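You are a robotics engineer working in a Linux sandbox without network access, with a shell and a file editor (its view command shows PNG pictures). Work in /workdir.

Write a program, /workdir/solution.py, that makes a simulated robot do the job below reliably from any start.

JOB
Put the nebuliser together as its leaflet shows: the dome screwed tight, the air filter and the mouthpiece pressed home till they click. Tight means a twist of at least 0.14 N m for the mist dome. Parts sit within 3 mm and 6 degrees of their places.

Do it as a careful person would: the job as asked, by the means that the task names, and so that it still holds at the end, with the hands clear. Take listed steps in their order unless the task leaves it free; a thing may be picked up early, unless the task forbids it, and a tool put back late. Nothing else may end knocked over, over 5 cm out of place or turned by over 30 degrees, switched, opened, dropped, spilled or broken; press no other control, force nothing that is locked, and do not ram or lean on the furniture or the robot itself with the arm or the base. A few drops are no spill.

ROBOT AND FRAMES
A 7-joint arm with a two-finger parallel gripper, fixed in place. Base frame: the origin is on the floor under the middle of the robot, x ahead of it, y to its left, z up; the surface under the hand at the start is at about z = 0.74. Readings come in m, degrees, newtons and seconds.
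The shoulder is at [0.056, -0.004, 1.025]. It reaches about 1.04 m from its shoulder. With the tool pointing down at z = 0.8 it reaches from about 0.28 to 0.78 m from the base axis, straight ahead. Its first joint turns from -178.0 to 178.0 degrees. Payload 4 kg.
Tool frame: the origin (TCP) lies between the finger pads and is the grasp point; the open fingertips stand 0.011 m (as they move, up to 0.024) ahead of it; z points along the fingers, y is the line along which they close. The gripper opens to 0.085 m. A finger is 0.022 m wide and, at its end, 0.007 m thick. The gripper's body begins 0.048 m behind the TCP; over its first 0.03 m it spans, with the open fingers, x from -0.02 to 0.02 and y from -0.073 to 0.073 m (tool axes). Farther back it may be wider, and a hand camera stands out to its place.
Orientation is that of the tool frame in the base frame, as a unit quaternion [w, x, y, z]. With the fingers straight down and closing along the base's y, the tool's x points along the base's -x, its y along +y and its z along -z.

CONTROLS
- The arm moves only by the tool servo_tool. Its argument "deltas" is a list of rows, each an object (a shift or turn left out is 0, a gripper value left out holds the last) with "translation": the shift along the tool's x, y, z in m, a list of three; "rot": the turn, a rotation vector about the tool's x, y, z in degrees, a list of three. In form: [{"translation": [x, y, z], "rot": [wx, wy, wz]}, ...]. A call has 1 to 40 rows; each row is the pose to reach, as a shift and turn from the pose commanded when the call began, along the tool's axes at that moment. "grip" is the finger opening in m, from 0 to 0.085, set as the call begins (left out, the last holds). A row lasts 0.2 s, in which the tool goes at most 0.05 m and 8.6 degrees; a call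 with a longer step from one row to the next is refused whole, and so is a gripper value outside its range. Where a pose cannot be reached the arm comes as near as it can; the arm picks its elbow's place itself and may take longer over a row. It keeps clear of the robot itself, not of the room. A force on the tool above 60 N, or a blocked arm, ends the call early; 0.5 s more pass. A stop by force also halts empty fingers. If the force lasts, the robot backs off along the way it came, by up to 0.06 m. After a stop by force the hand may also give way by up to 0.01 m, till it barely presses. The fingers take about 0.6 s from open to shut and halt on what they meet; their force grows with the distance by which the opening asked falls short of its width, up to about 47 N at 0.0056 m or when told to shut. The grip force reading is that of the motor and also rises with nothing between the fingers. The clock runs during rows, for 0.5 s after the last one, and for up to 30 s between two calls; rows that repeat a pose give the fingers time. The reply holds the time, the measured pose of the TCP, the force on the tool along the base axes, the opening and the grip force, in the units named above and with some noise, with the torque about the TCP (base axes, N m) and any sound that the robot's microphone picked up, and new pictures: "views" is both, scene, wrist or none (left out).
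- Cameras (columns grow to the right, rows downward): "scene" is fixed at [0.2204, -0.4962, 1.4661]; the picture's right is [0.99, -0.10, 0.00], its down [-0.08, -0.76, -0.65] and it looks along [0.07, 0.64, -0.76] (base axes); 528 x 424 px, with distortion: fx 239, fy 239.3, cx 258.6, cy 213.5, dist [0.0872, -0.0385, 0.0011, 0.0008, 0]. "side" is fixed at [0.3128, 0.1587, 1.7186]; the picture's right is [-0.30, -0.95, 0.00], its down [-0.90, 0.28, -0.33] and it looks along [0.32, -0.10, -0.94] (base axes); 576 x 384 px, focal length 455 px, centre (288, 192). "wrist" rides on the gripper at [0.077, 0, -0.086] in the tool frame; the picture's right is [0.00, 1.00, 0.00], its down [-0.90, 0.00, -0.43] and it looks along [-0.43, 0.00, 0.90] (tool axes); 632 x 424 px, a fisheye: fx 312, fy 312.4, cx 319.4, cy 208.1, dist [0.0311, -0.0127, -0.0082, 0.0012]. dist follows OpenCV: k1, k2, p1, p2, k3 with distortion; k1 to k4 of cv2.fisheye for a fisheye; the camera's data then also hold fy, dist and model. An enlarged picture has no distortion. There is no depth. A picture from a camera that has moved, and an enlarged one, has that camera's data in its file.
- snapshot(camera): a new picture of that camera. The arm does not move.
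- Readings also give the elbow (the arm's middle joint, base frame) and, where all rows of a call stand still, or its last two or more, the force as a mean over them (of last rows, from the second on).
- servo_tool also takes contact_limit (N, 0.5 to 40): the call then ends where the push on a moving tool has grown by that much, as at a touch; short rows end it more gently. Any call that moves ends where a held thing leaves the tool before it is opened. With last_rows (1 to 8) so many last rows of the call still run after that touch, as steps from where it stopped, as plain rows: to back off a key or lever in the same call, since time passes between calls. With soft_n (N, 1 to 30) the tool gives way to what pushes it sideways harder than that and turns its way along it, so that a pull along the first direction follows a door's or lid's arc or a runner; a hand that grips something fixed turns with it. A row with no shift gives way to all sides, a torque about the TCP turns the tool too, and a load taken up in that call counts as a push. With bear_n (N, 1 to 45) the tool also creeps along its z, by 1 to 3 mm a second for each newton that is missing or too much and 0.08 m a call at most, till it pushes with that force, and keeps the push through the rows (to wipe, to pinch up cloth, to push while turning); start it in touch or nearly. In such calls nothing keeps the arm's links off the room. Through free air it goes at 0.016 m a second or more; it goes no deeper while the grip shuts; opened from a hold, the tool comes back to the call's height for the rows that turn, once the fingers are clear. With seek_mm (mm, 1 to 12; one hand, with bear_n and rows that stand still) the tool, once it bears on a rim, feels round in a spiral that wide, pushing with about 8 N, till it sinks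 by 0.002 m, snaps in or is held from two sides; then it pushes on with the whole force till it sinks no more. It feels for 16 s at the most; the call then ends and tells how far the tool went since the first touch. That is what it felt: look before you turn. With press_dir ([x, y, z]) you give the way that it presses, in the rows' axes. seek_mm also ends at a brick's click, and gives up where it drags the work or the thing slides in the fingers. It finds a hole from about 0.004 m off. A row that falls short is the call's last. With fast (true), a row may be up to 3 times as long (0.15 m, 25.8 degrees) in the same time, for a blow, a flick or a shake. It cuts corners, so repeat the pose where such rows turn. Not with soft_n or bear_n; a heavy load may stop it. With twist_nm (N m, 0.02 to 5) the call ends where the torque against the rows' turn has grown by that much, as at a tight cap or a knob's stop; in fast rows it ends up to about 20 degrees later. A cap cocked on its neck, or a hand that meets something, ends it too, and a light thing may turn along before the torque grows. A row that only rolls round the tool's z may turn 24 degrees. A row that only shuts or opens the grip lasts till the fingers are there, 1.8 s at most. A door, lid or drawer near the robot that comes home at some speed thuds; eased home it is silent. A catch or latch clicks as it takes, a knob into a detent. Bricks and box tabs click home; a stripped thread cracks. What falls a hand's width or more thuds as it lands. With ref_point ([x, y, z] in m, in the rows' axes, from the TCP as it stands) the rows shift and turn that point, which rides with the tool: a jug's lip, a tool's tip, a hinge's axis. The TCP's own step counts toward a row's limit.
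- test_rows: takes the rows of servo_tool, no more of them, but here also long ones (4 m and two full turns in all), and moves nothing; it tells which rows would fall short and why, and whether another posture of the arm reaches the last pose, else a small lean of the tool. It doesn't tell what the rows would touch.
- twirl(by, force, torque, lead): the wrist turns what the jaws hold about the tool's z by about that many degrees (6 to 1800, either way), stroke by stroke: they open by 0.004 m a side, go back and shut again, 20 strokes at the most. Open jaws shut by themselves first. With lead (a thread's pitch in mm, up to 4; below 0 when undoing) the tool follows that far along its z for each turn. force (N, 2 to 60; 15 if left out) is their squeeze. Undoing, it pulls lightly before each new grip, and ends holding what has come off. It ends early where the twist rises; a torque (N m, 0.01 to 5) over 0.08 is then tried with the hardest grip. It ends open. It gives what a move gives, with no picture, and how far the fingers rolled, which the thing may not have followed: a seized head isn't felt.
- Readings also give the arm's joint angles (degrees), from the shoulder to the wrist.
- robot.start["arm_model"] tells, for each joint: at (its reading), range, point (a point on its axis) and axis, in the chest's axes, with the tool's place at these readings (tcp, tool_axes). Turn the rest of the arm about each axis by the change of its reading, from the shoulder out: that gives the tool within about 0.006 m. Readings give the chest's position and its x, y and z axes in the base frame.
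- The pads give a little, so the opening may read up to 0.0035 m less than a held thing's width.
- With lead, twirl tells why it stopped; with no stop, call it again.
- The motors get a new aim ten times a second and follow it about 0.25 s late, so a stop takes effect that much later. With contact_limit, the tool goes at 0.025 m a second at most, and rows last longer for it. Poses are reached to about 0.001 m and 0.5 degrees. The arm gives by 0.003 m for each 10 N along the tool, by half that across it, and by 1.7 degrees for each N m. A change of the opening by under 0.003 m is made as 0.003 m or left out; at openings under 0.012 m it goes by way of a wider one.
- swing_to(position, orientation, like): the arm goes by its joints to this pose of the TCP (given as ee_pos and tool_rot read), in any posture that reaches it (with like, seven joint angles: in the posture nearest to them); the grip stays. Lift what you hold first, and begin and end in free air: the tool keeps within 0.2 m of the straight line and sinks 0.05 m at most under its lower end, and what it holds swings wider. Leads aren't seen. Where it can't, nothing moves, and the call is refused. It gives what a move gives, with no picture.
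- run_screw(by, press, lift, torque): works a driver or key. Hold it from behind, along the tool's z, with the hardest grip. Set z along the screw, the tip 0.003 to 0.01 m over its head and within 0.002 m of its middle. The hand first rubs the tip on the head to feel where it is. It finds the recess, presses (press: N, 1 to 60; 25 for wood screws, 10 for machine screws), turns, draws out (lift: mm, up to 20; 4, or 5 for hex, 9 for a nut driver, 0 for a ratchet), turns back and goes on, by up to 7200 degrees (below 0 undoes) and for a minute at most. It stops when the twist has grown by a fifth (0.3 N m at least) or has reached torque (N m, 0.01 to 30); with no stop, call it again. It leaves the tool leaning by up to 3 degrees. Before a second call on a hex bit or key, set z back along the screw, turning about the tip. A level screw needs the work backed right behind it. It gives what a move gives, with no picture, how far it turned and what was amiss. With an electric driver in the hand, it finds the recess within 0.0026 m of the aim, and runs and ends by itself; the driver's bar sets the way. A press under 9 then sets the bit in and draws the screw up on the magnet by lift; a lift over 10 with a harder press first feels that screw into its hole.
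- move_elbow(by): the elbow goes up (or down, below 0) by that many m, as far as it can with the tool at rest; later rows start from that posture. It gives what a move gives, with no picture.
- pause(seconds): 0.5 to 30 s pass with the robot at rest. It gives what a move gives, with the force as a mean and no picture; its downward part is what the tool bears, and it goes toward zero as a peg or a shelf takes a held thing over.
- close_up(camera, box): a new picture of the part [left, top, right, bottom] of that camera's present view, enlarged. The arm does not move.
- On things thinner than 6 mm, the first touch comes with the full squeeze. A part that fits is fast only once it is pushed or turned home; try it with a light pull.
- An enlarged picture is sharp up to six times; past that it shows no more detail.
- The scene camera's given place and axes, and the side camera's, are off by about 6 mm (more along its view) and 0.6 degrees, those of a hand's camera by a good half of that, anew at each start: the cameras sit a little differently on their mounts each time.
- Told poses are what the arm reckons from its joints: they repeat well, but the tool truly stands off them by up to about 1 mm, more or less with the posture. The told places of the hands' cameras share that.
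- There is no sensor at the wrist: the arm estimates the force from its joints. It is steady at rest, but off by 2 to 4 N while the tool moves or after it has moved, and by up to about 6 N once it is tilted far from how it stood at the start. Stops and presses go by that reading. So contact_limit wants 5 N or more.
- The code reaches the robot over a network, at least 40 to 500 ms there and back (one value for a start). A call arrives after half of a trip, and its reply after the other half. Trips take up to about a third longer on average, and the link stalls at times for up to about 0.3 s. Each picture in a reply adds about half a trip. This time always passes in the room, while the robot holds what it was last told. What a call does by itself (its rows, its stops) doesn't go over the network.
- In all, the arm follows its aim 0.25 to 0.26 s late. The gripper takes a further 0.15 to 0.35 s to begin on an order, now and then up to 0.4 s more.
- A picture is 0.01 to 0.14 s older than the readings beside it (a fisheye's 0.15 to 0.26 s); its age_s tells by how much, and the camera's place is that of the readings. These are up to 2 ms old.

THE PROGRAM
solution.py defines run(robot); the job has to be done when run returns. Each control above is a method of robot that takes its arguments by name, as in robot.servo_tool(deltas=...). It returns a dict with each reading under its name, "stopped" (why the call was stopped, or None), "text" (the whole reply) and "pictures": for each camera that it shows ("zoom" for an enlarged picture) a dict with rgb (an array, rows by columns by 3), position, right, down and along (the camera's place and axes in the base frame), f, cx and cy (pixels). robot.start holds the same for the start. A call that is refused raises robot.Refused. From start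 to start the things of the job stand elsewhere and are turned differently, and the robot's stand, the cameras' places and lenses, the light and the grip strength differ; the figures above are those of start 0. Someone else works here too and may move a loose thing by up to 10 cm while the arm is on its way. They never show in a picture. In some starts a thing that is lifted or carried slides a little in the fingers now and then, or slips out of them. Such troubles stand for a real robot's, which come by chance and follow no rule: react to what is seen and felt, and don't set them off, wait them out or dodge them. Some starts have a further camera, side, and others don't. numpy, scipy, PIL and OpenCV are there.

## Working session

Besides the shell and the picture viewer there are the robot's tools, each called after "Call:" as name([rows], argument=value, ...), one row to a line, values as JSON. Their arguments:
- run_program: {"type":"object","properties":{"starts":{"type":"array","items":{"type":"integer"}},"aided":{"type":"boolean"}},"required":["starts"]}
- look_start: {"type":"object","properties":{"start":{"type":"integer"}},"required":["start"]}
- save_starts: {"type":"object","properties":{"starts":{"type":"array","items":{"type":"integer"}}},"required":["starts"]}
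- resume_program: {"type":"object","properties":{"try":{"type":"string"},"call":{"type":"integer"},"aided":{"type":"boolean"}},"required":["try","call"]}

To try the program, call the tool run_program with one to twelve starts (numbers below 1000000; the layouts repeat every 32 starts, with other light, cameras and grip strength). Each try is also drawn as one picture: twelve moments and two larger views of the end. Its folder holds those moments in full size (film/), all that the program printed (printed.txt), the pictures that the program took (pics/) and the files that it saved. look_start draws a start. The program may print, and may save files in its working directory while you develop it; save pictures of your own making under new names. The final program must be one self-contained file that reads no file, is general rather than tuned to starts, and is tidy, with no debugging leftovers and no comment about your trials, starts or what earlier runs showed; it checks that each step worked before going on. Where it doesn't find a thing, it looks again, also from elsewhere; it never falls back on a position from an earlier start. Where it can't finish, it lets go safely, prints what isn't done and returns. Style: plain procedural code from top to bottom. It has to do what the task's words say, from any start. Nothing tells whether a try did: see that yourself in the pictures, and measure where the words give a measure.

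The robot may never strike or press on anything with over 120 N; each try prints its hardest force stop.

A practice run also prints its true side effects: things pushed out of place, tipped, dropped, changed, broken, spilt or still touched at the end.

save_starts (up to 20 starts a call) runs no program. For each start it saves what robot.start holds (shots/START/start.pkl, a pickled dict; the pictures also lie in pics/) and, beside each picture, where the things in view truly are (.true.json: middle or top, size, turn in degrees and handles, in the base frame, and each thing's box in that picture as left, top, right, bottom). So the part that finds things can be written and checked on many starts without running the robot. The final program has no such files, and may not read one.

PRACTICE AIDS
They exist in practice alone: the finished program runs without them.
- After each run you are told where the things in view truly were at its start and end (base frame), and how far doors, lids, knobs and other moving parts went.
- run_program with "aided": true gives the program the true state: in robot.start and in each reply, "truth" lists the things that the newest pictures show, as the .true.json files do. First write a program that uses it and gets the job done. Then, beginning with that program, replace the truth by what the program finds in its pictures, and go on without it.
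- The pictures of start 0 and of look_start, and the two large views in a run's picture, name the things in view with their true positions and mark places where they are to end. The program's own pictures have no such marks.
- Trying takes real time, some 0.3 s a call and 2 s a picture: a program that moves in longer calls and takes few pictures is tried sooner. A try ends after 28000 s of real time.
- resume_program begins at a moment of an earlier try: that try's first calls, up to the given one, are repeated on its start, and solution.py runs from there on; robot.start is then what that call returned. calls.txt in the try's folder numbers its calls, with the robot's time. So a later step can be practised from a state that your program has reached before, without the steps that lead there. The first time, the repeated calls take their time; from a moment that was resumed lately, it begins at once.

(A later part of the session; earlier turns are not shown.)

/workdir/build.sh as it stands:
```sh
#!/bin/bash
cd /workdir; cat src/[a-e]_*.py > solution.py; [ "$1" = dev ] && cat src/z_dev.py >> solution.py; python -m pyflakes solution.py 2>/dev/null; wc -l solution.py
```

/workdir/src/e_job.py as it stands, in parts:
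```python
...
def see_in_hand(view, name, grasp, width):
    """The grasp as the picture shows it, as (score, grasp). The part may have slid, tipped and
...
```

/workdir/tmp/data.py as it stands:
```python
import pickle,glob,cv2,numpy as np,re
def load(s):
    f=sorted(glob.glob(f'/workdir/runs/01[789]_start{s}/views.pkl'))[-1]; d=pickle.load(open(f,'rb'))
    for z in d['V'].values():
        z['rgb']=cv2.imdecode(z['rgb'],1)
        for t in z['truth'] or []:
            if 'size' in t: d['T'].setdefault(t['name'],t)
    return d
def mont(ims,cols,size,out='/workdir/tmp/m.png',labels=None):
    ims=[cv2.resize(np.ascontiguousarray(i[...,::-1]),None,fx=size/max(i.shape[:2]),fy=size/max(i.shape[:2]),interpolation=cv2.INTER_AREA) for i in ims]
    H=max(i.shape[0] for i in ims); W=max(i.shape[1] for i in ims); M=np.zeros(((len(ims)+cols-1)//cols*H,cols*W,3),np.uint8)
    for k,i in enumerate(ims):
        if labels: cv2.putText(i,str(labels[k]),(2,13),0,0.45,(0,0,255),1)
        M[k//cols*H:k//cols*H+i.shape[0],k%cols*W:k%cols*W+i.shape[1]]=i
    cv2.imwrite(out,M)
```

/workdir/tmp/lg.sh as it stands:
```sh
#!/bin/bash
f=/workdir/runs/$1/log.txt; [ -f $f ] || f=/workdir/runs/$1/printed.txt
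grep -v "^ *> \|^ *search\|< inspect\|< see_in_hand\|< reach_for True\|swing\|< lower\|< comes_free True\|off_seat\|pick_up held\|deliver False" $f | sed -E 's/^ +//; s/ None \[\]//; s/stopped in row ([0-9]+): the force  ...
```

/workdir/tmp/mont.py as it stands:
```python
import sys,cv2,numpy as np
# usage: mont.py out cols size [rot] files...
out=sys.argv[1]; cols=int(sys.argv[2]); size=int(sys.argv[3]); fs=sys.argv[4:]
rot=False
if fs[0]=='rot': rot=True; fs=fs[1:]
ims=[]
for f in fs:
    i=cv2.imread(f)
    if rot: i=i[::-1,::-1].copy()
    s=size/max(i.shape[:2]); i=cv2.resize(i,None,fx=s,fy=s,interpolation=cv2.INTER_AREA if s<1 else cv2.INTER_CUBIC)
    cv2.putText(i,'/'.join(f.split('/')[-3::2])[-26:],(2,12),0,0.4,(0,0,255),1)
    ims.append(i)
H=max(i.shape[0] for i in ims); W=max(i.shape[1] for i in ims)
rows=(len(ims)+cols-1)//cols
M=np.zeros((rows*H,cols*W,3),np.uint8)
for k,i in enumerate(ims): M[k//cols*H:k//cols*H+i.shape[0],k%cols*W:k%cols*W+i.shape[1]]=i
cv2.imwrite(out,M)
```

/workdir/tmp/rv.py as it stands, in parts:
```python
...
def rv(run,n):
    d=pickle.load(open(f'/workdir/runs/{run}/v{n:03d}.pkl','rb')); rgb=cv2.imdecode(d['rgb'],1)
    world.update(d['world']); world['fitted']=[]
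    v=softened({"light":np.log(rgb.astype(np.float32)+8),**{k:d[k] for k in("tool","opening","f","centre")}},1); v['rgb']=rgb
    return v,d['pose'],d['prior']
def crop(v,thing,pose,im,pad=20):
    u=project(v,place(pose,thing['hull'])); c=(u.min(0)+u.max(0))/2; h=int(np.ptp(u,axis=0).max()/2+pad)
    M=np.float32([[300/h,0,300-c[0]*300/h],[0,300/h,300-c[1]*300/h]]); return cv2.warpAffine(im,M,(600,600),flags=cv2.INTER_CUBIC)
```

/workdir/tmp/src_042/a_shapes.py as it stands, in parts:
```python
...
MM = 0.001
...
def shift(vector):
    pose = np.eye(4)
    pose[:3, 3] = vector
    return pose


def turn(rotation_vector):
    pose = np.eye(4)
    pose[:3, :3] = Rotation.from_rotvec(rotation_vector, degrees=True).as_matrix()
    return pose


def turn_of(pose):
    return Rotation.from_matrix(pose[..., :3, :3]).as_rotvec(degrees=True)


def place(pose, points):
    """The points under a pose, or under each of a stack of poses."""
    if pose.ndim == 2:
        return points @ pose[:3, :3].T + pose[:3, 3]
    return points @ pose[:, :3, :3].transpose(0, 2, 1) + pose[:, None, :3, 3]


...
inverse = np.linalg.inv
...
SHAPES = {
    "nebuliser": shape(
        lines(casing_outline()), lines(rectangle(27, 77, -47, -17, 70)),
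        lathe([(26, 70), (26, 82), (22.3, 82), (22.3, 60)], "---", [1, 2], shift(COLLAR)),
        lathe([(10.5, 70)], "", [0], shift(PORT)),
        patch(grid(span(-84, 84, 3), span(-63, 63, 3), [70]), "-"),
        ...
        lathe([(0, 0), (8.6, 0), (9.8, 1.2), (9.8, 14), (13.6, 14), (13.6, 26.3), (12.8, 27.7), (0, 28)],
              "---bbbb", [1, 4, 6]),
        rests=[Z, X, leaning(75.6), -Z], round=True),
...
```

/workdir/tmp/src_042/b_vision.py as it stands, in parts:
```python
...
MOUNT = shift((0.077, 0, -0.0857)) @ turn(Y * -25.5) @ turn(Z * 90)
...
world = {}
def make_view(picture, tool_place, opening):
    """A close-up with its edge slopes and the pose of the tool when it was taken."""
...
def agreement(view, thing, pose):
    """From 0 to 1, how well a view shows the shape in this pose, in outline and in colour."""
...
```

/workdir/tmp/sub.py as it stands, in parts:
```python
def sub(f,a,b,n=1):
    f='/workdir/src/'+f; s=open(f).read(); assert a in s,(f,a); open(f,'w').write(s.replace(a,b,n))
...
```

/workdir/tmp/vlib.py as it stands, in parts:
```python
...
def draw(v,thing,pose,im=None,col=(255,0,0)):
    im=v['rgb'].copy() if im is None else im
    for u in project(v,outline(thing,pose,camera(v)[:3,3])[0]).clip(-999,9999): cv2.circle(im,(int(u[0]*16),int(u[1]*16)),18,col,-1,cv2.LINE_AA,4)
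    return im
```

```bash
cd /workdir; ls runs/043_start105 runs/043_start105/film; ls runs/043_start105/pics | wc -l; ls runs/043_start105/pics | grep png | tr '\n' ' '; grep -v "servo_tool$\|close_up$\|test_rows$" runs/043_start105/calls.txt | head -60; cat runs/043_start105/printed.txt
```

```text
runs/043_start105:
calls.txt
film
film.png
pics
printed.txt
solution.py

runs/043_start105/film:
00_0s.png
01_27s.png
02_87s.png
03_110s.png
04_142s.png
05_190s.png
06_288s.png
07_360s.png
08_450s.png
09_562s.png
10_820s.png
11_956s.png
168
000_scene.png 000_side.png 000_wrist.png 005_zoom.png 008_zoom.png 009_zoom.png 012_zoom.png 020_zoom.png 023_zoom.png 025_zoom.png 028_zoom.png 030_zoom.png 033_zoom.png 040_zoom.png 044_zoom.png 049_zoom.png 054_zoom.png 061_zoom.png 071_zoom.png 076_zoom.png 083_zoom.png 094_zoom.png 098_zoom.png 103_zoom.png 107_zoom.png 125_zoom.png 163_zoom.png 167_zoom.png 174_zoom.png 184_zoom.png 213_zoom.png 217_zoom.png 223_zoom.png 227_zoom.png 233_zoom.png 244_zoom.png 255_zoom.png 259_zoom.png 263_zoom.png 268_zoom.png 274_zoom.png 285_zoom.png 295_zoom.png 300_zoom.png 304_zoom.png 306_zoom.png 308_zoom.png 310_zoom.png 312_zoom.png 315_zoom.png 320_zoom.png 324_zoom.png 332_zoom.png 345_zoom.png 355_zoom.png 360_zoom.png 367_zoom.png 378_zoom.png 390_zoom.png 395_zoom.png 400_zoom.png 424_zoom.png 428_zoom.png 432_zoom.png 438_zoom.png 442_zoom.png 444_zoom.png 446_zoom.png 448_zoom.png 450_zoom.png 452_zoom.png 457_zoom.png 461_zoom.png 469_zoom.png 481_zoom.png 493_zoom.png 497_zoom.png 504_zoom.png 515_zoom.png 530_zoom.png 534_zoom.png 542_zoom.png 564_zoom.png 568_zoom.png 2 8.7 s swing_to
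14 29.2 s swing_to
92 165.9 s pause
107 204.3 s pause
116 228.9 s pause
160 300.0 s pause
167 308.9 s pause
266 458.7 s swing_to
305 526.8 s move_elbow
363 698.0 s twirl
396 745.8 s swing_to
472 884.7 s pause
501 924.3 s pause
522 955.8 s swing_to
The nebuliser is assembled.
```

View /workdir/runs/043_start105/film.png

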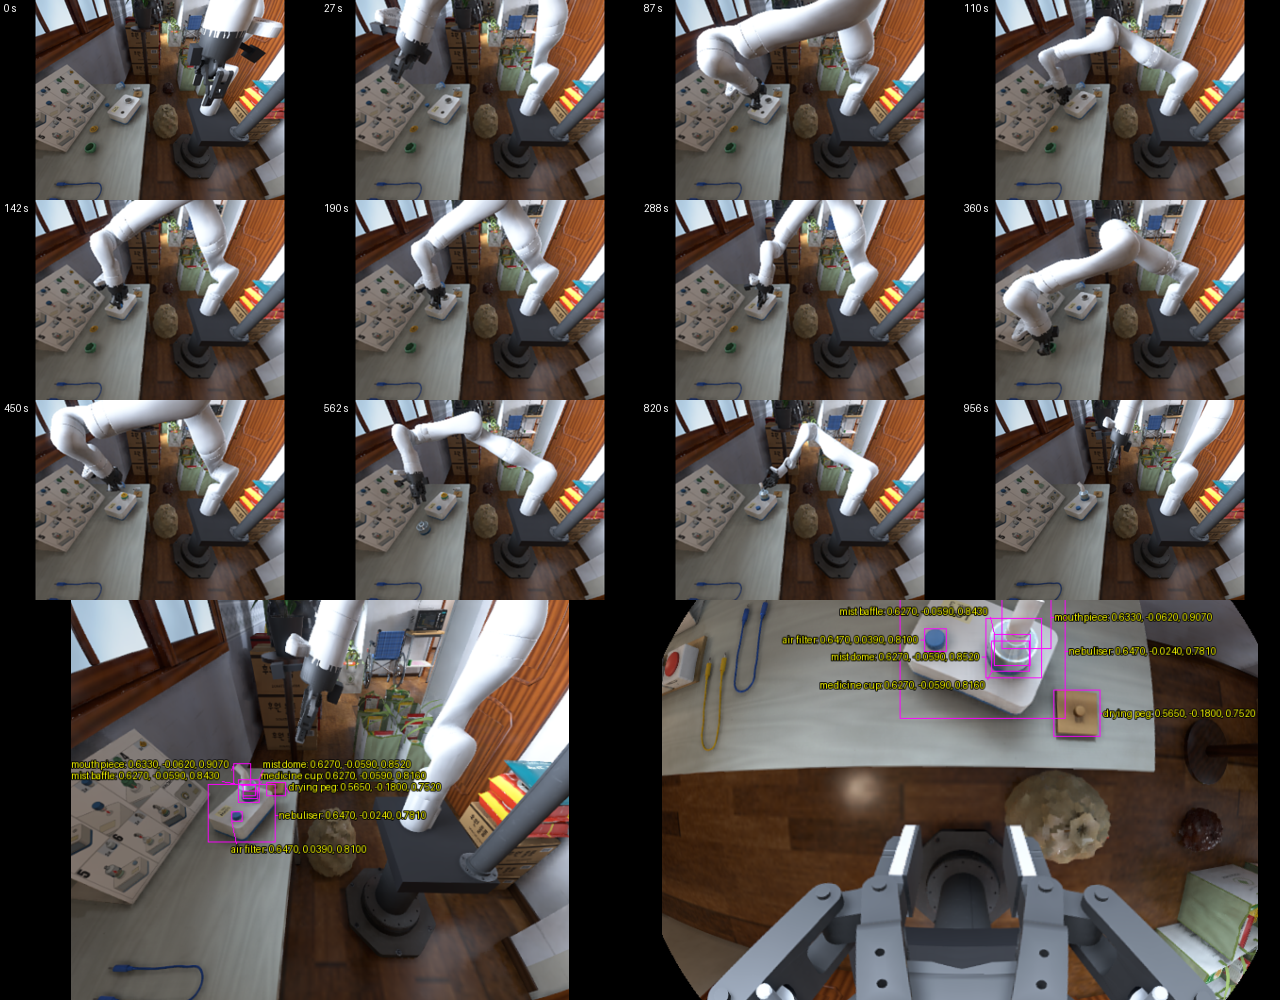

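```bash
cd /workdir && cp solution.py tmp/final_042.py && ./build.sh dev; cd runs/043_start105/pics && python /workdir/tmp/mont.py /workdir/tmp/m.png 5 300 040_zoom.png 044_zoom.png 049_zoom.png 054_zoom.png 061_zoom.png 071_zoom.png 076_zoom.png 083_zoom.png 094_zoom.png 098_zoom.png 103_zoom.png 107_zoom.png 125_zoom.png 163_zoom.png 167_zoom.png 174_zoom.png 184_zoom.png 213_zoom.png 217_zoom.png; sed -n 36,185p ../calls.txt | awk '{printf "%s:%s:%s ", $1,$2,substr($4,1,2)}'
```

```text
1697 solution.py
36:86.5:te 37:86.6:te 38:89.8:se 39:89.9:cl 40:90.1:te 41:90.2:te 42:93.4:se 43:93.4:cl 44:97.0:te 45:98.4:se 46:99.4:se 47:99.5:te 48:102.7:se 49:102.8:cl 50:104.2:se 51:108.2:se 52:110.2:se 53:111.7:se 54:111.9:te 55:112.0:te 56:114.6:se 57:114.6:cl 58:114.8:te 59:114.9:te 60:118.1:se 61:118.2:cl 62:121.2:te 63:122.0:se 64:122.9:se 65:123.0:te 66:126.4:se 67:126.5:cl 68:127.9:se 69:132.5:se 70:133.9:se 71:134.9:se 72:137.9:se 73:138.0:te 74:138.1:te 75:141.9:se 76:142.0:cl 77:144.1:te 78:144.1:te 79:146.9:se 80:147.0:cl 81:147.2:te 82:147.3:te 83:150.3:se 84:150.3:cl 85:153.2:te 86:153.3:te 87:156.3:se 88:156.4:cl 89:159.7:se 90:163.3:se 91:164.8:se 92:165.9:pa 93:167.3:se 94:168.7:se 95:170.1:se 96:171.4:se 97:173.2:se 98:190.4:se 99:192.4:se 100:192.5:te 101:192.6:te 102:194.6:se 103:194.6:cl 104:198.0:se 105:201.6:se 106:203.3:se 107:204.3:pa 108:205.7:se 109:207.1:se 110:208.5:se 111:209.9:se 112:211.6:se 113:225.5:se 114:226.8:se 115:227.8:se 116:228.9:pa 117:230.3:se 118:231.6:se 119:233.0:se 120:234.4:se 121:235.8:se 122:237.2:se 123:238.6:se 124:239.9:se 125:241.1:se 126:242.5:se 127:243.9:se 128:245.2:se 129:246.6:se 130:249.2:se 131:250.2:se 132:251.2:se 133:253.2:se 134:253.3:te 135:253.4:te 136:256.0:se 137:256.1:cl 138:256.2:te 139:256.3:te 140:259.3:se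 141:259.4:cl 142:271.2:te 143:272.0:se 144:273.0:se 145:273.1:te 146:276.3:se 147:276.3:cl 148:277.8:se 149:282.4:se 150:283.6:se 151:284.5:se 152:287.5:se 153:287.6:te 154:287.7:te 155:291.1:se 156:291.2:cl 157:294.0:se 158:297.2:se 159:298.9:se 160:300.0:pa 161:301.4:se 162:302.8:se 163:304.2:se 164:305.5:se 165:306.8:se 166:307.8:se 167:308.9:pa 168:310.3:se 169:311.7:se 170:313.1:se 171:314.4:se 172:315.8:se 173:317.2:se 174:318.6:se 175:320.0:se 176:322.2:se 177:323.3:se 178:324.3:se 179:326.3:se 180:326.4:te 181:326.5:te 182:330.3:se 183:330.4:cl 184:330.6:te 185:330.6:te 
```

View /workdir/tmp/m.png

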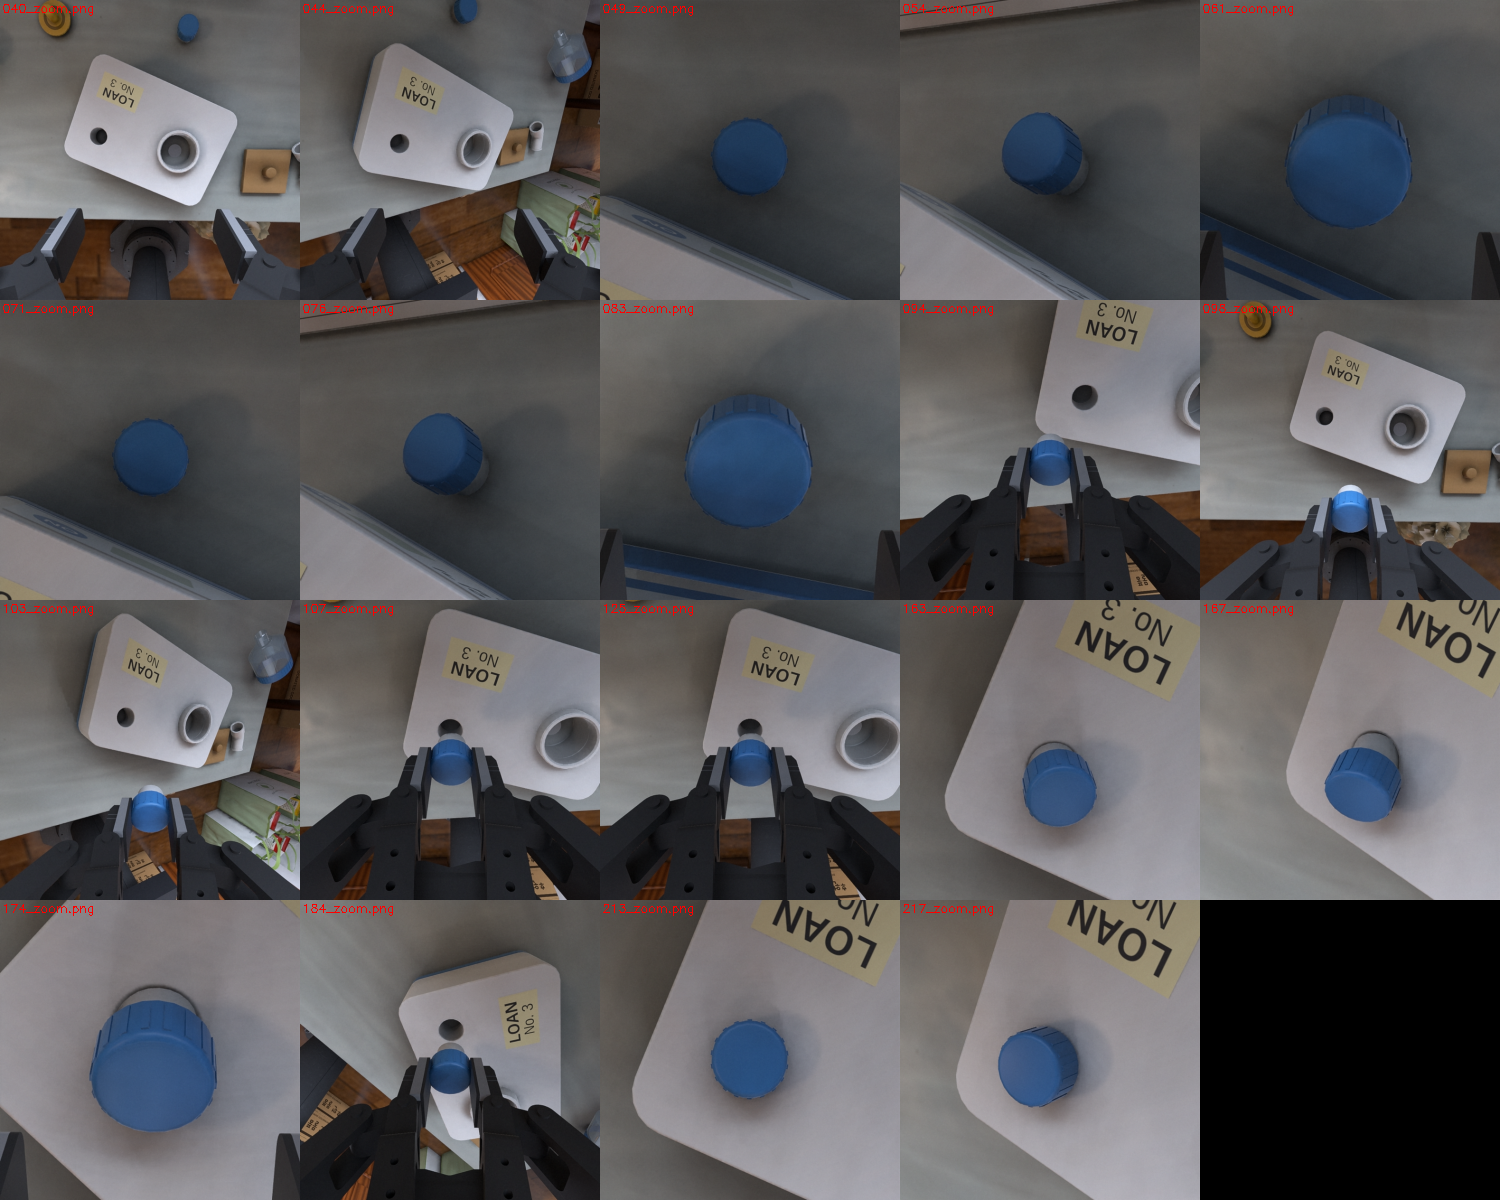

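Call:
run_program(starts=[105,100])

```text
start 105: the program ran to its end; ended at 791 s after 423 calls; force stops 0; side effects: none; picture: runs/044_start105/film.png
truly, at the start (base frame, m): nebuliser middle [0.617, 0.006, 0.781], turned 68.0 degrees; medicine cup middle [0.733, 0.261, 0.76], turned -69.0 degrees; mist baffle middle [0.778, 0.142, 0.754], turned -88.0 degrees; air filter middle [0.761, -0.043, 0.754], turned 162.0 degrees; mist dome middle [0.731, -0.255, 0.769], turned 53.0 degrees; mouthpiece middle [0.579, -0.24, 0.754], turned 96.0 degrees
truly, at the end (base frame, m): nebuliser middle [0.616, 0.006, 0.781], turned 67.0 degrees; medicine cup middle [0.597, -0.029, 0.816], turned -61.0 degrees; mist baffle middle [0.596, -0.029, 0.843], turned -81.0 degrees; air filter middle [0.615, 0.069, 0.81], turned 169.0 degrees; mist dome middle [0.596, -0.029, 0.852], turned -97.0 degrees; mouthpiece middle [0.602, -0.032, 0.907], turned 68.0 degrees; drying peg middle [0.565, -0.18, 0.752], turned -90.0 degrees
The nebuliser is assembled.

start 100: the program ran to its end; ended at 1446 s after 631 calls; force stops 0; side effects: none; picture: runs/044_start100/film.png
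truly, at the start (base frame, m): nebuliser middle [0.586, -0.004, 0.781], turned 92.0 degrees; medicine cup middle [0.711, 0.134, 0.76], turned 126.0 degrees; mist baffle middle [0.593, 0.312, 0.754], turned -66.0 degrees; air filter middle [0.74, 0.014, 0.754], turned 105.0 degrees; mist dome middle [0.718, -0.216, 0.769], turned -12.0 degrees; mouthpiece middle [0.498, 0.103, 0.752], turned -112.0 degrees; drying peg middle [0.515, -0.18, 0.752], turned -90.0 degrees
truly, at the end (base frame, m): nebuliser middle [0.586, -0.004, 0.781], turned 91.0 degrees; medicine cup middle [0.582, -0.045, 0.816], turned 86.0 degrees; mist baffle middle [0.582, -0.045, 0.843], turned -108.0 degrees; air filter middle [0.559, 0.054, 0.81], turned -100.0 degrees; mist dome middle [0.581, -0.044, 0.852], turned 61.0 degrees; mouthpiece middle [0.588, -0.044, 0.907], turned 91.0 degrees; drying peg middle [0.515, -0.18, 0.752], turned -90.0 degrees
The air filter slipped out of the fingers; looking for it.
The mist baffle slid in the fingers; aiming anew.
The nebuliser is assembled.
```

```bash
cd /workdir && cat > solution.py <<'E'
def run(robot):
    print(robot.start["text"][:900])
E
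```

```text
(no output)
```

Call:
resume_program(try="043_start105", call=52)

```text
start 105: the program ran to its end; ended at 110 s after 0 calls; force stops 0; side effects: neb base is still touched; picture: runs/045_start105/film.png
truly, at the start (base frame, m): nebuliser middle [0.617, 0.006, 0.781], turned 68.0 degrees; medicine cup middle [0.733, 0.261, 0.76], turned -69.0 degrees; mist baffle middle [0.778, 0.142, 0.754], turned -88.0 degrees; air filter middle [0.761, -0.043, 0.754], turned 162.0 degrees; mist dome middle [0.731, -0.255, 0.769], turned 53.0 degrees; mouthpiece middle [0.579, -0.24, 0.754], turned 96.0 degrees
truly, at the end (base frame, m): nebuliser middle [0.655, -0.034, 0.781], turned 63.0 degrees; medicine cup middle [0.733, 0.261, 0.76], turned -69.0 degrees; mist baffle middle [0.778, 0.142, 0.754], turned -88.0 degrees; air filter middle [0.761, -0.043, 0.754], turned 162.0 degrees; mist dome middle [0.731, -0.255, 0.769], turned 53.0 degrees; mouthpiece middle [0.579, -0.24, 0.754], turned 96.0 degrees; nebuliser leaflet middle [0.934, 0.051, 0.873], turned -95.0 degrees; drying peg middle [0.565, -0.18, 0.752], turned -90.0 degrees; blue plug middle [0.803, 0.399, 0.746], turned -90.0 degrees
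clock: 110.2
ee_pos: [0.7588, -0.0429, 0.7878]
tool_rot: [-0.003, 0.999, 0.001, 0.045]
ft_force: [-0.9, -1.2, 3.6]
moment: [0.06, -0.14, -0.11]
width: 0.0432
finger_force: 0.1
joint angles: [1.4, 64.3, 15.6, 47.3, -16.5, 64.9, 11.5]
elbow: [0.44, 0.004, 1.2059]
joints allow a turn about the tool's z of: [200.0, -180.0]
chest position: [0.0, -0.0001, 1.0249]
chest axes: [[1.0, 0.0, 0.0], [0.0, 1.0, 0.0], [0.0, 0.0, 1.0]]
stopped in row 7: the force on the tool changed by as much as was asked; the commanded pose now lies on the row's line, as far along as the tool got
```

Call:
resume_program(try="043_start105", call=113)

```text
start 105: the program ran to its end; ended at 226 s after 0 calls; force stops 0; side effects: neb filter is still touched; picture: runs/046_start105/film.png
truly, at the start (base frame, m): nebuliser middle [0.617, 0.006, 0.781], turned 68.0 degrees; medicine cup middle [0.733, 0.261, 0.76], turned -69.0 degrees; mist baffle middle [0.778, 0.142, 0.754], turned -88.0 degrees; air filter middle [0.761, -0.043, 0.754], turned 162.0 degrees; mist dome middle [0.731, -0.255, 0.769], turned 53.0 degrees; mouthpiece middle [0.579, -0.24, 0.754], turned 96.0 degrees
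truly, at the end (base frame, m): nebuliser middle [0.645, -0.025, 0.781], turned 70.0 degrees; medicine cup middle [0.733, 0.261, 0.76], turned -69.0 degrees; mist baffle middle [0.778, 0.142, 0.754], turned -88.0 degrees; air filter middle [0.638, 0.04, 0.817], turned 170.0 degrees; mist dome middle [0.731, -0.255, 0.769], turned 53.0 degrees; mouthpiece middle [0.579, -0.24, 0.754], turned 96.0 degrees; drying peg middle [0.565, -0.18, 0.752], turned -90.0 degrees; nebuliser leaflet middle [0.934, 0.051, 0.873], turned -95.0 degrees; blue lead middle [0.697, 0.424, 0.743]; blue plug middle [0.803, 0.399, 0.746], turned -90.0 degrees
clock: 225.5
ee_pos: [0.6348, 0.0403, 0.8417]
tool_rot: [0.009, 0.998, -0.043, 0.035]
ft_force: [-0.1, -0.5, 1.0]
mean force: [-2.16, 0.04, 7.91]
moment: [0.04, 0.1, -0.21]
width: 0.0265
finger_force: 40.9
joint angles: [13.1, 44.7, 15.2, 79.9, -11.7, 53.0, -0.6]
elbow: [0.3512, 0.062, 1.3231]
joints allow a turn about the tool's z of: [210.0, -220.0]
the tool went since the first touch: [-0.0061, 0.0014, -0.0068]
chest position: [0.0, -0.0001, 1.0249]
chest axes: [[1.0, 0.0, 0.0], [0.0, 1.0, 0.0], [0.0, 0.0, 1.0]]
stopped in row 3: it sank and bears again, or is held from two sides; the commanded pose is now the measured one
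```

Call:
resume_program(try="043_start105", call=129)

```text
start 105: the program ran to its end; ended at 247 s after 0 calls; force stops 1, the hardest at 60 N; side effects: neb filter is still touched; picture: runs/047_start105/film.png
truly, at the start (base frame, m): nebuliser middle [0.617, 0.006, 0.781], turned 68.0 degrees; medicine cup middle [0.733, 0.261, 0.76], turned -69.0 degrees; mist baffle middle [0.778, 0.142, 0.754], turned -88.0 degrees; air filter middle [0.761, -0.043, 0.754], turned 162.0 degrees; mist dome middle [0.731, -0.255, 0.769], turned 53.0 degrees; mouthpiece middle [0.579, -0.24, 0.754], turned 96.0 degrees
truly, at the end (base frame, m): nebuliser middle [0.645, -0.025, 0.781], turned 70.0 degrees; medicine cup middle [0.733, 0.261, 0.76], turned -69.0 degrees; mist baffle middle [0.778, 0.142, 0.754], turned -88.0 degrees; air filter middle [0.64, 0.039, 0.811], turned 169.0 degrees; mist dome middle [0.731, -0.255, 0.769], turned 53.0 degrees; mouthpiece middle [0.579, -0.24, 0.754], turned 96.0 degrees; drying peg middle [0.565, -0.18, 0.752], turned -90.0 degrees; nebuliser leaflet middle [0.934, 0.051, 0.873], turned -95.0 degrees; blue lead middle [0.697, 0.424, 0.743]; blue plug middle [0.803, 0.399, 0.746], turned -90.0 degrees
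clock: 246.6
ee_pos: [0.6377, 0.0392, 0.8351]
tool_rot: [0.009, 0.998, -0.042, 0.037]
ft_force: [-3.9, -1.2, 17.7]
mean force: [-3.89, -1.17, 17.75]
moment: [0.28, 0.16, -0.22]
width: 0.0265
finger_force: 51.3
joint angles: [12.8, 45.5, 14.9, 79.8, -11.6, 52.2, -0.6]
elbow: [0.3552, 0.061, 1.3191]
joints allow a turn about the tool's z of: [210.0, -220.0]
chest position: [-0.0004, -0.0001, 1.0249]
chest axes: [[1.0, 0.0, 0.0005], [0.0, 1.0, 0.0], [-0.0005, 0.0, 1.0]]
stops so far: 1, the hardest at 60 N
```

Call:
resume_program(try="043_start105", call=175)

```text
start 105: the program ran to its end; ended at 320 s after 0 calls; force stops 0; side effects: neb filter is still touched; picture: runs/048_start105/film.png
truly, at the start (base frame, m): nebuliser middle [0.617, 0.006, 0.781], turned 68.0 degrees; medicine cup middle [0.733, 0.261, 0.76], turned -69.0 degrees; mist baffle middle [0.778, 0.142, 0.754], turned -88.0 degrees; air filter middle [0.761, -0.043, 0.754], turned 162.0 degrees; mist dome middle [0.731, -0.255, 0.769], turned 53.0 degrees; mouthpiece middle [0.579, -0.24, 0.754], turned 96.0 degrees
truly, at the end (base frame, m): nebuliser middle [0.647, -0.025, 0.781], turned 69.0 degrees; medicine cup middle [0.733, 0.261, 0.76], turned -69.0 degrees; mist baffle middle [0.778, 0.142, 0.754], turned -88.0 degrees; air filter middle [0.643, 0.039, 0.81], turned -157.0 degrees; mist dome middle [0.731, -0.255, 0.769], turned 53.0 degrees; mouthpiece middle [0.579, -0.24, 0.754], turned 96.0 degrees; drying peg middle [0.565, -0.18, 0.752], turned -90.0 degrees; nebuliser leaflet middle [0.934, 0.051, 0.873], turned -95.0 degrees; blue lead middle [0.697, 0.424, 0.743]; blue plug middle [0.803, 0.399, 0.746], turned -90.0 degrees; blue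 plug middle [0.803, 0.451, 0.746], turned -90.0 degrees
clock: 320.0
ee_pos: [0.6438, 0.0398, 0.8366]
tool_rot: [0.022, 0.888, 0.457, -0.041]
ft_force: [-2.3, -2.4, 32.0]
mean force: [-2.45, -2.2, 32.14]
moment: [0.13, 0.44, -0.12]
width: 0.0265
finger_force: 51.0
joint angles: [9.8, 50.8, 8.2, 67.2, -2.4, 65.8, 51.0]
elbow: [0.3832, 0.05, 1.2901]
joints allow a turn about the tool's z of: [260.0, -150.0]
chest position: [-0.0007, -0.0001, 1.0247]
chest axes: [[1.0, 0.0, 0.0007], [0.0, 1.0, 0.0001], [-0.0007, -0.0001, 1.0]]
heard: snap
stops so far: 1, the hardest at 60 N
```

```bash
cd /workdir && cat tmp/t30.py; cat tmp/rv.py; cat tmp/vlib.py | head -30; cat runs/043_start105/pics/107_zoom.json; bash tmp/lg.sh 044_start105 | head -20
```

```text
from rv import *
import os
cv2.setNumThreads(1)
rows=[r for r in pickle.load(open('hands.pkl','rb')) if os.path.exists(f'/workdir/{r[0]}/v{r[4]:03d}.pkl')]
W=set(open("watch.txt").read().split("\n"))
part=int(sys.argv[1])
if len(sys.argv)>2: rows=[r for r in rows if eval(sys.argv[2])]
for r in rows[part::2]:
    v,pose,prior=rv(r[0][5:],r[4]); name=r[1]
    if prior is None: continue
    world['poses'].pop(name,None)
    best=None
    for h in HOLDS[name]:
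        rel=inverse(prior)@h[0]
        e=abs(rel[1,2])*50+abs(rel[1,3])/MM+abs(v['opening']/MM-h[3])*.5
        if h[3]<30:
            mid=place(rel,Z*10*MM); e+=np.linalg.norm(mid-Z*5*MM)/MM*.1
        if best is None or e<best[0]: best=(e,h)
    t=time.process_time()
    s,g=see_in_hand(v,name,prior,best[1][3]*MM)
    th=SHAPES[name]; new=v['tool']@inverse(g)
    a=agreement(v,th,new); d=inverse(new)@pose
    big=np.linalg.norm(turn_of(d))>1.5 or np.linalg.norm(middle_of(name,new)-middle_of(name,pose))>1*MM
    print(r[0][5:],r[4],name.split()[-1],r[2],f'w{best[1][3]:.1f} old {r[3]:.2f} new {a:.2f} s {s:.2f}','vs prior',(place(inverse(g),th['middle'])-place(inverse(prior),th['middle']))*1000,turn_of(inverse(g)@prior),'DIFF' if big else '',f'{time.process_time()-t:.0f}s',flush=True)
    if big: cv2.imwrite(f'h_{r[0][5:]}_{r[4]}.png',crop(v,th,new,draw(v,th,new))[...,::-1])
from vlib import *
def rv(run,n):
    d=pickle.load(open(f'/workdir/runs/{run}/v{n:03d}.pkl','rb')); rgb=cv2.imdecode(d['rgb'],1)
    world.update(d['world']); world['fitted']=[]
    v=softened({"light":np.log(rgb.astype(np.float32)+8),**{k:d[k] for k in("tool","opening","f","centre")}},1); v['rgb']=rgb
    return v,d['pose'],d['prior']
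def crop(v,thing,pose,im,pad=20):
    u=project(v,place(pose,thing['hull'])); c=(u.min(0)+u.max(0))/2; h=int(np.ptp(u,axis=0).max()/2+pad)
    M=np.float32([[300/h,0,300-c[0]*300/h],[0,300/h,300-c[1]*300/h]]); return cv2.warpAffine(im,M,(600,600),flags=cv2.INTER_CUBIC)
import sys,time
from data import *
exec(''.join(open(f).read() for f in sorted(glob.glob('/workdir/src/[a-e]_*.py'))))
np.set_printoptions(suppress=True,precision=2,linewidth=220)
NAME={'peg':'drying peg','leaflet':'nebuliser leaflet'}
def mv(z):
    v=make_view(z,z['tp'],z['width']); v['rgb']=z['rgb']; return v
def setup(s,cal=True):
    d=load(s); V={k:mv(z) for k,z in d['V'].items()}
    world.clear(); world.update(mount=MOUNT,table=.74,poses={})
    L=np.concatenate([V[f's{i}']['light'][::8,::8].reshape(-1,3) for i in range(6)]); world['grey']=np.median(L[L[:,1]>np.median(L[:,1])],0)
    world['mount']=pickle.load(open('/workdir/tmp/mounts.pkl','rb'))[s]
    return V,d['T']
def draw(v,thing,pose,im=None,col=(255,0,0)):
    im=v['rgb'].copy() if im is None else im
    for u in project(v,outline(thing,pose,camera(v)[:3,3])[0]).clip(-999,9999): cv2.circle(im,(int(u[0]*16),int(u[1]*16)),18,col,-1,cv2.LINE_AA,4)
    return im
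{"position": [0.7083, 0.0329, 0.9762], "right": [-0.0743, -0.9972, 0.0067], "down": [-0.9315, 0.0718, 0.3566], "along": [-0.356, 0.0203, -0.9342], "f": 452.7, "cx": 319.2, "cy": 266.3, "age_s": 0.192}< get_ready None
< find_all None
seen nebuliser 0.91 pic 2 <[615.9   6.3 739.5] z[0,0,1.0] x[0.38,0.93,0]>
seen air filter 0.86 pic 4 <[759.9 -43.6 740. ] z[0,0,1.0] x[1.0,0,0]>
< plan_ahead None
< choose_move (<[-1.7  0.  40.1] z[0.09,0,-1.0] x[1.0,0,0.09]>,0.0272,0.0080)
reach_for agree 0.94 pic 5 <[760.4 -43.6 740. ] z[0,0,1.0] x[1.0,0,0]>
< choose_end (<[613.8  69.8 795.5] z[0,0,1.0] x[0.99,0.14,0]>,0.0080,True)
hand agree 0.84 pic 6 moved [ 0.3 -0.   1.1] [-0.   1.1 -0. ]
! 61 [0.6124,0.0698,0.8385] F [-1.6,-2.1,1.1] w 0.0267 TOUCH4
! 64 pause [0.6124,0.0698,0.8385] F [-1.2,-2.0,0.6] w 0.0267
! 72 [0.6117,0.0694,0.8368] F [-3.1,-2.3,33.1] w 0.0267 None ['heard: snap']
< press None
< set_in True
< deliver None
seen air filter 0.94 pic 8 <[614.   68.8 796.2] z[-0.03,0.04,1.0] x[0.99,0.13,0.02]>
< fit_part True
seen medicine cup 0.97 pic 10 <[731.7 260.7 739.9] z[0,0,1.0] x[1.0,0,0]>
< plan_ahead None
< choose_move (<[-3.3 -0.9 53.3] z[0.17,0.04,-0.98] x[0.95,0.25,0.17]>,0.0420,0.0080)
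```

Call:
resume_program(try="043_start105", call=69)

```text
start 105: the program ran to its end; ended at 133 s after 0 calls; force stops 0; side effects: none; picture: runs/049_start105/film.png
truly, at the start (base frame, m): nebuliser middle [0.617, 0.006, 0.781], turned 68.0 degrees; medicine cup middle [0.733, 0.261, 0.76], turned -69.0 degrees; mist baffle middle [0.778, 0.142, 0.754], turned -88.0 degrees; air filter middle [0.761, -0.043, 0.754], turned 162.0 degrees; mist dome middle [0.731, -0.255, 0.769], turned 53.0 degrees; mouthpiece middle [0.579, -0.24, 0.754], turned 96.0 degrees
truly, at the end (base frame, m): nebuliser middle [0.655, -0.034, 0.781], turned 63.0 degrees; medicine cup middle [0.733, 0.261, 0.76], turned -69.0 degrees; mist baffle middle [0.778, 0.142, 0.754], turned -88.0 degrees; air filter middle [0.761, -0.043, 0.754], turned 162.0 degrees; mist dome middle [0.731, -0.255, 0.769], turned 53.0 degrees; mouthpiece middle [0.579, -0.24, 0.754], turned 96.0 degrees; nebuliser leaflet middle [0.934, 0.051, 0.873], turned -95.0 degrees; drying peg middle [0.565, -0.18, 0.752], turned -90.0 degrees; blue plug middle [0.803, 0.399, 0.746], turned -90.0 degrees
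clock: 132.5
ee_pos: [0.7595, -0.0425, 0.7798]
tool_rot: [0.008, 0.99, -0.131, 0.045]
ft_force: [0.5, -0.7, -0.7]
mean force: [0.45, -0.73, -0.6]
moment: [0.0, 0.18, -0.11]
width: 0.0432
finger_force: 0.0
joint angles: [3.6, 65.4, 19.5, 47.1, -18.3, 64.7, -3.8]
elbow: [0.4432, 0.018, 1.1981]
joints allow a turn about the tool's z of: [180.0, -200.0]
chest position: [0.0, -0.0001, 1.0249]
chest axes: [[1.0, 0.0, 0.0], [0.0, 1.0, 0.0], [0.0, 0.0, 1.0]]
```

Call:
resume_program(try="043_start105", call=88)

```text
start 105: the program ran to its end; ended at 156 s after 0 calls; force stops 0; side effects: neb filter is still touched; picture: runs/050_start105/film.png
truly, at the start (base frame, m): nebuliser middle [0.617, 0.006, 0.781], turned 68.0 degrees; medicine cup middle [0.733, 0.261, 0.76], turned -69.0 degrees; mist baffle middle [0.778, 0.142, 0.754], turned -88.0 degrees; air filter middle [0.761, -0.043, 0.754], turned 162.0 degrees; mist dome middle [0.731, -0.255, 0.769], turned 53.0 degrees; mouthpiece middle [0.579, -0.24, 0.754], turned 96.0 degrees
truly, at the end (base frame, m): nebuliser middle [0.646, -0.025, 0.781], turned 71.0 degrees; medicine cup middle [0.733, 0.261, 0.76], turned -69.0 degrees; mist baffle middle [0.778, 0.142, 0.754], turned -88.0 degrees; air filter middle [0.642, 0.038, 0.859], turned 172.0 degrees; mist dome middle [0.731, -0.255, 0.769], turned 53.0 degrees; mouthpiece middle [0.579, -0.24, 0.754], turned 96.0 degrees; drying peg middle [0.565, -0.18, 0.752], turned -90.0 degrees; nebuliser leaflet middle [0.934, 0.051, 0.873], turned -95.0 degrees; blue lead middle [0.697, 0.424, 0.743]; blue plug middle [0.803, 0.399, 0.746], turned -90.0 degrees
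1.45 times; it has an f, cx and cy of its own
```

```bash
cd /workdir/tmp && export OMP_NUM_THREADS=1 && cat > t35.py <<'E'
from rv import *
import json
v0,p0,prior0=rv('044_start105',6)
def pic(n,opening=0.0267):
    j=json.load(open(f'/workdir/runs/043_start105/pics/{n:03d}_zoom.json'))
    j['rgb']=cv2.imread(f'/workdir/runs/043_start105/pics/{n:03d}_zoom.png')[...,::-1].copy()
    v=make_view(j,np.zeros(3),opening); v['tool'][:3,3]=np.array(j['position'])-v['tool'][:3,:3]@MOUNT[:3,3]; v['rgb']=j['rgb']; return v
name='air filter'; th=SHAPES[name]
world['poses'].pop(name,None); world['poses']['nebuliser']=shift((.645,-.025,.74))@turn(Z*70)
if __name__=='__main__':
    ims=[]; grasp=prior0
    for n in (94,107,125,184):
        v=pic(n)
        s,g=see_in_hand(v,name,grasp,27.2*MM); new=v['tool']@inverse(g)
        print(n,f'{s:.2f} {agreement(v,th,new):.2f}',(place(inverse(g),th['middle'])-place(inverse(grasp),th['middle']))*1000,turn_of(inverse(g)@grasp))
        ims+=[crop(v,th,new,v['rgb']),crop(v,th,new,draw(v,th,new))]
    ims+=[crop(v0,th,p0,v0['rgb']),crop(v0,th,p0,draw(v0,th,p0))]
    cv2.imwrite('m.png',cv2.resize(np.hstack([np.vstack(ims[i:i+2]) for i in range(0,10,2)]),None,fx=.55,fy=.55,interpolation=cv2.INTER_AREA)[...,::-1])
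E
python t35.py
```

```text
94 0.72 0.72 [-1.08  0.03  0.97] [0.02 0.49 0.  ]
107 0.71 0.75 [-1.82 -0.17  2.2 ] [-0.1   0.48 -0.01]
125 0.72 0.72 [-1.03  0.06  0.5 ] [0.05 0.36 0.  ]
184 0.72 0.85 [-0.29  0.01  2.31] [-0.09  9.33 -0.  ]
```

View /workdir/tmp/m.png

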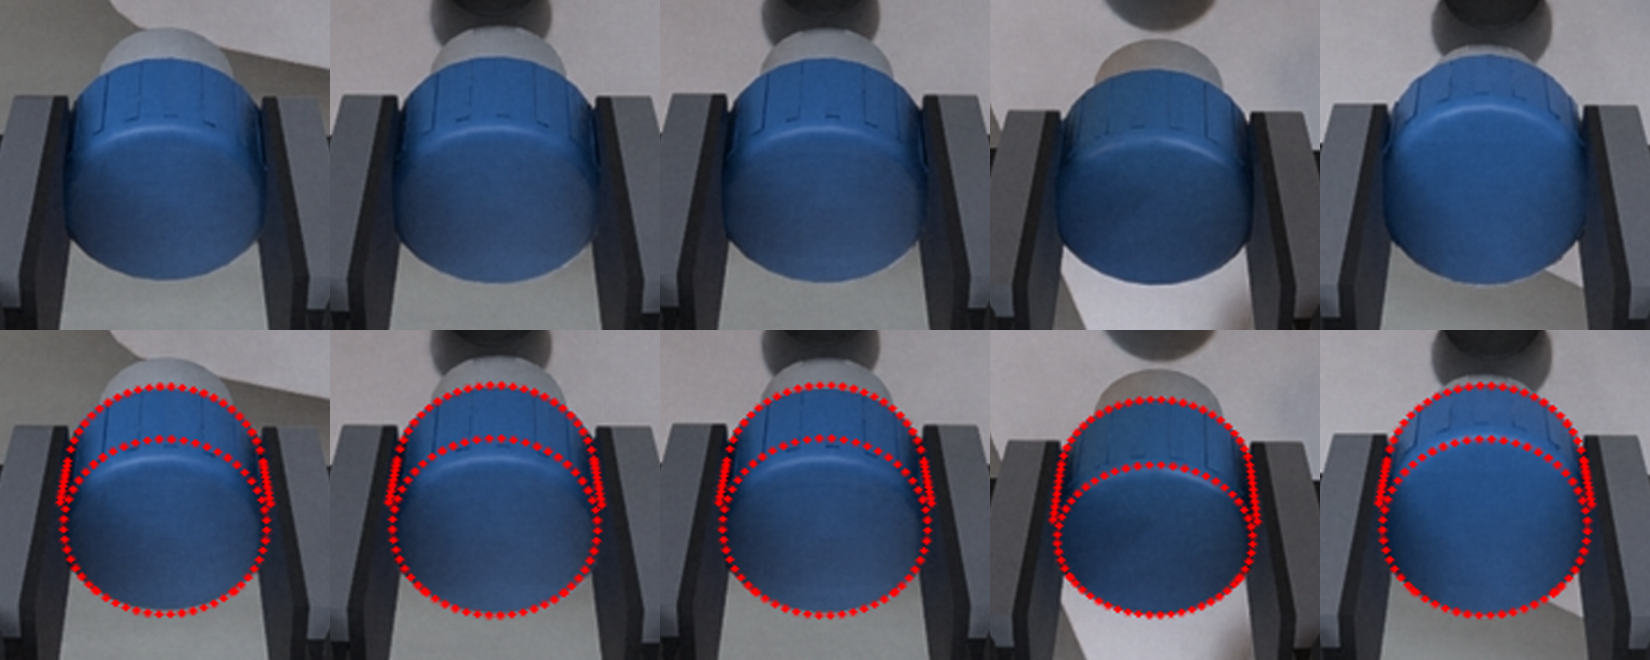

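```bash
cd /workdir/tmp && export OMP_NUM_THREADS=1 && python - <<'E'
from sub import *
sub('a_shapes.py','"---bbbb", [1, 4, 6])','"---bbbb", [2, 4, 6])')
E
python t35.py; cat hs.py; python hs.py | tail -2
```

```text
94 0.73 0.84 [ 0.62  0.02 -0.04] [-0.01  7.76 -0.  ]
107 0.68 0.79 [ 0.38 -0.01  0.32] [-0.09  8.07 -0.  ]
125 0.67 0.78 [0.05 0.03 0.09] [-0.02  7.68 -0.  ]
184 0.67 0.82 [0.88 0.05 0.99] [-0.23 12.96  0.01]
import glob,re,sys
rows=[]
for r in sorted(glob.glob('runs/02[789]_*')+glob.glob('runs/03*_*')):
    try: L=open(r+'/log.txt').read().split('\n')
    except Exception:
        try: L=open(r+'/printed.txt').read().split('\n')
        except Exception: continue
    name=None;home=None
    for l in L:
        m=re.search(r'> see_in_hand (.*)',l)
        if m: name=m.group(1).strip()
        m=re.search(r'< choose_end .*(True|False)\)',l)
        if m: home=m.group(1)
        m=re.search(r'hand agree ([0-9.]+) pic (\d+) moved (.*)',l)
        if m: rows.append((r,name,home,float(m.group(1)),int(m.group(2)),m.group(3)))
import pickle; pickle.dump(rows,open('tmp/hands.pkl','wb'))
import numpy as np
for n in set(r[1] for r in rows):
    for h in ('True','False'):
        s=sorted(r[3] for r in rows if r[1]==n and r[2]==h)
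        if s: print(n,h,len(s),s[:14],'med',np.median(s))Traceback (most recent call last):
  File "/workdir/tmp/hs.py", line 16, in <module>
    import pickle; pickle.dump(rows,open('tmp/hands.pkl','wb'))
                                    ~~~~^^^^^^^^^^^^^^^^^^^^^^
FileNotFoundError: [Errno 2] No such file or directory: 'tmp/hands.pkl'
```

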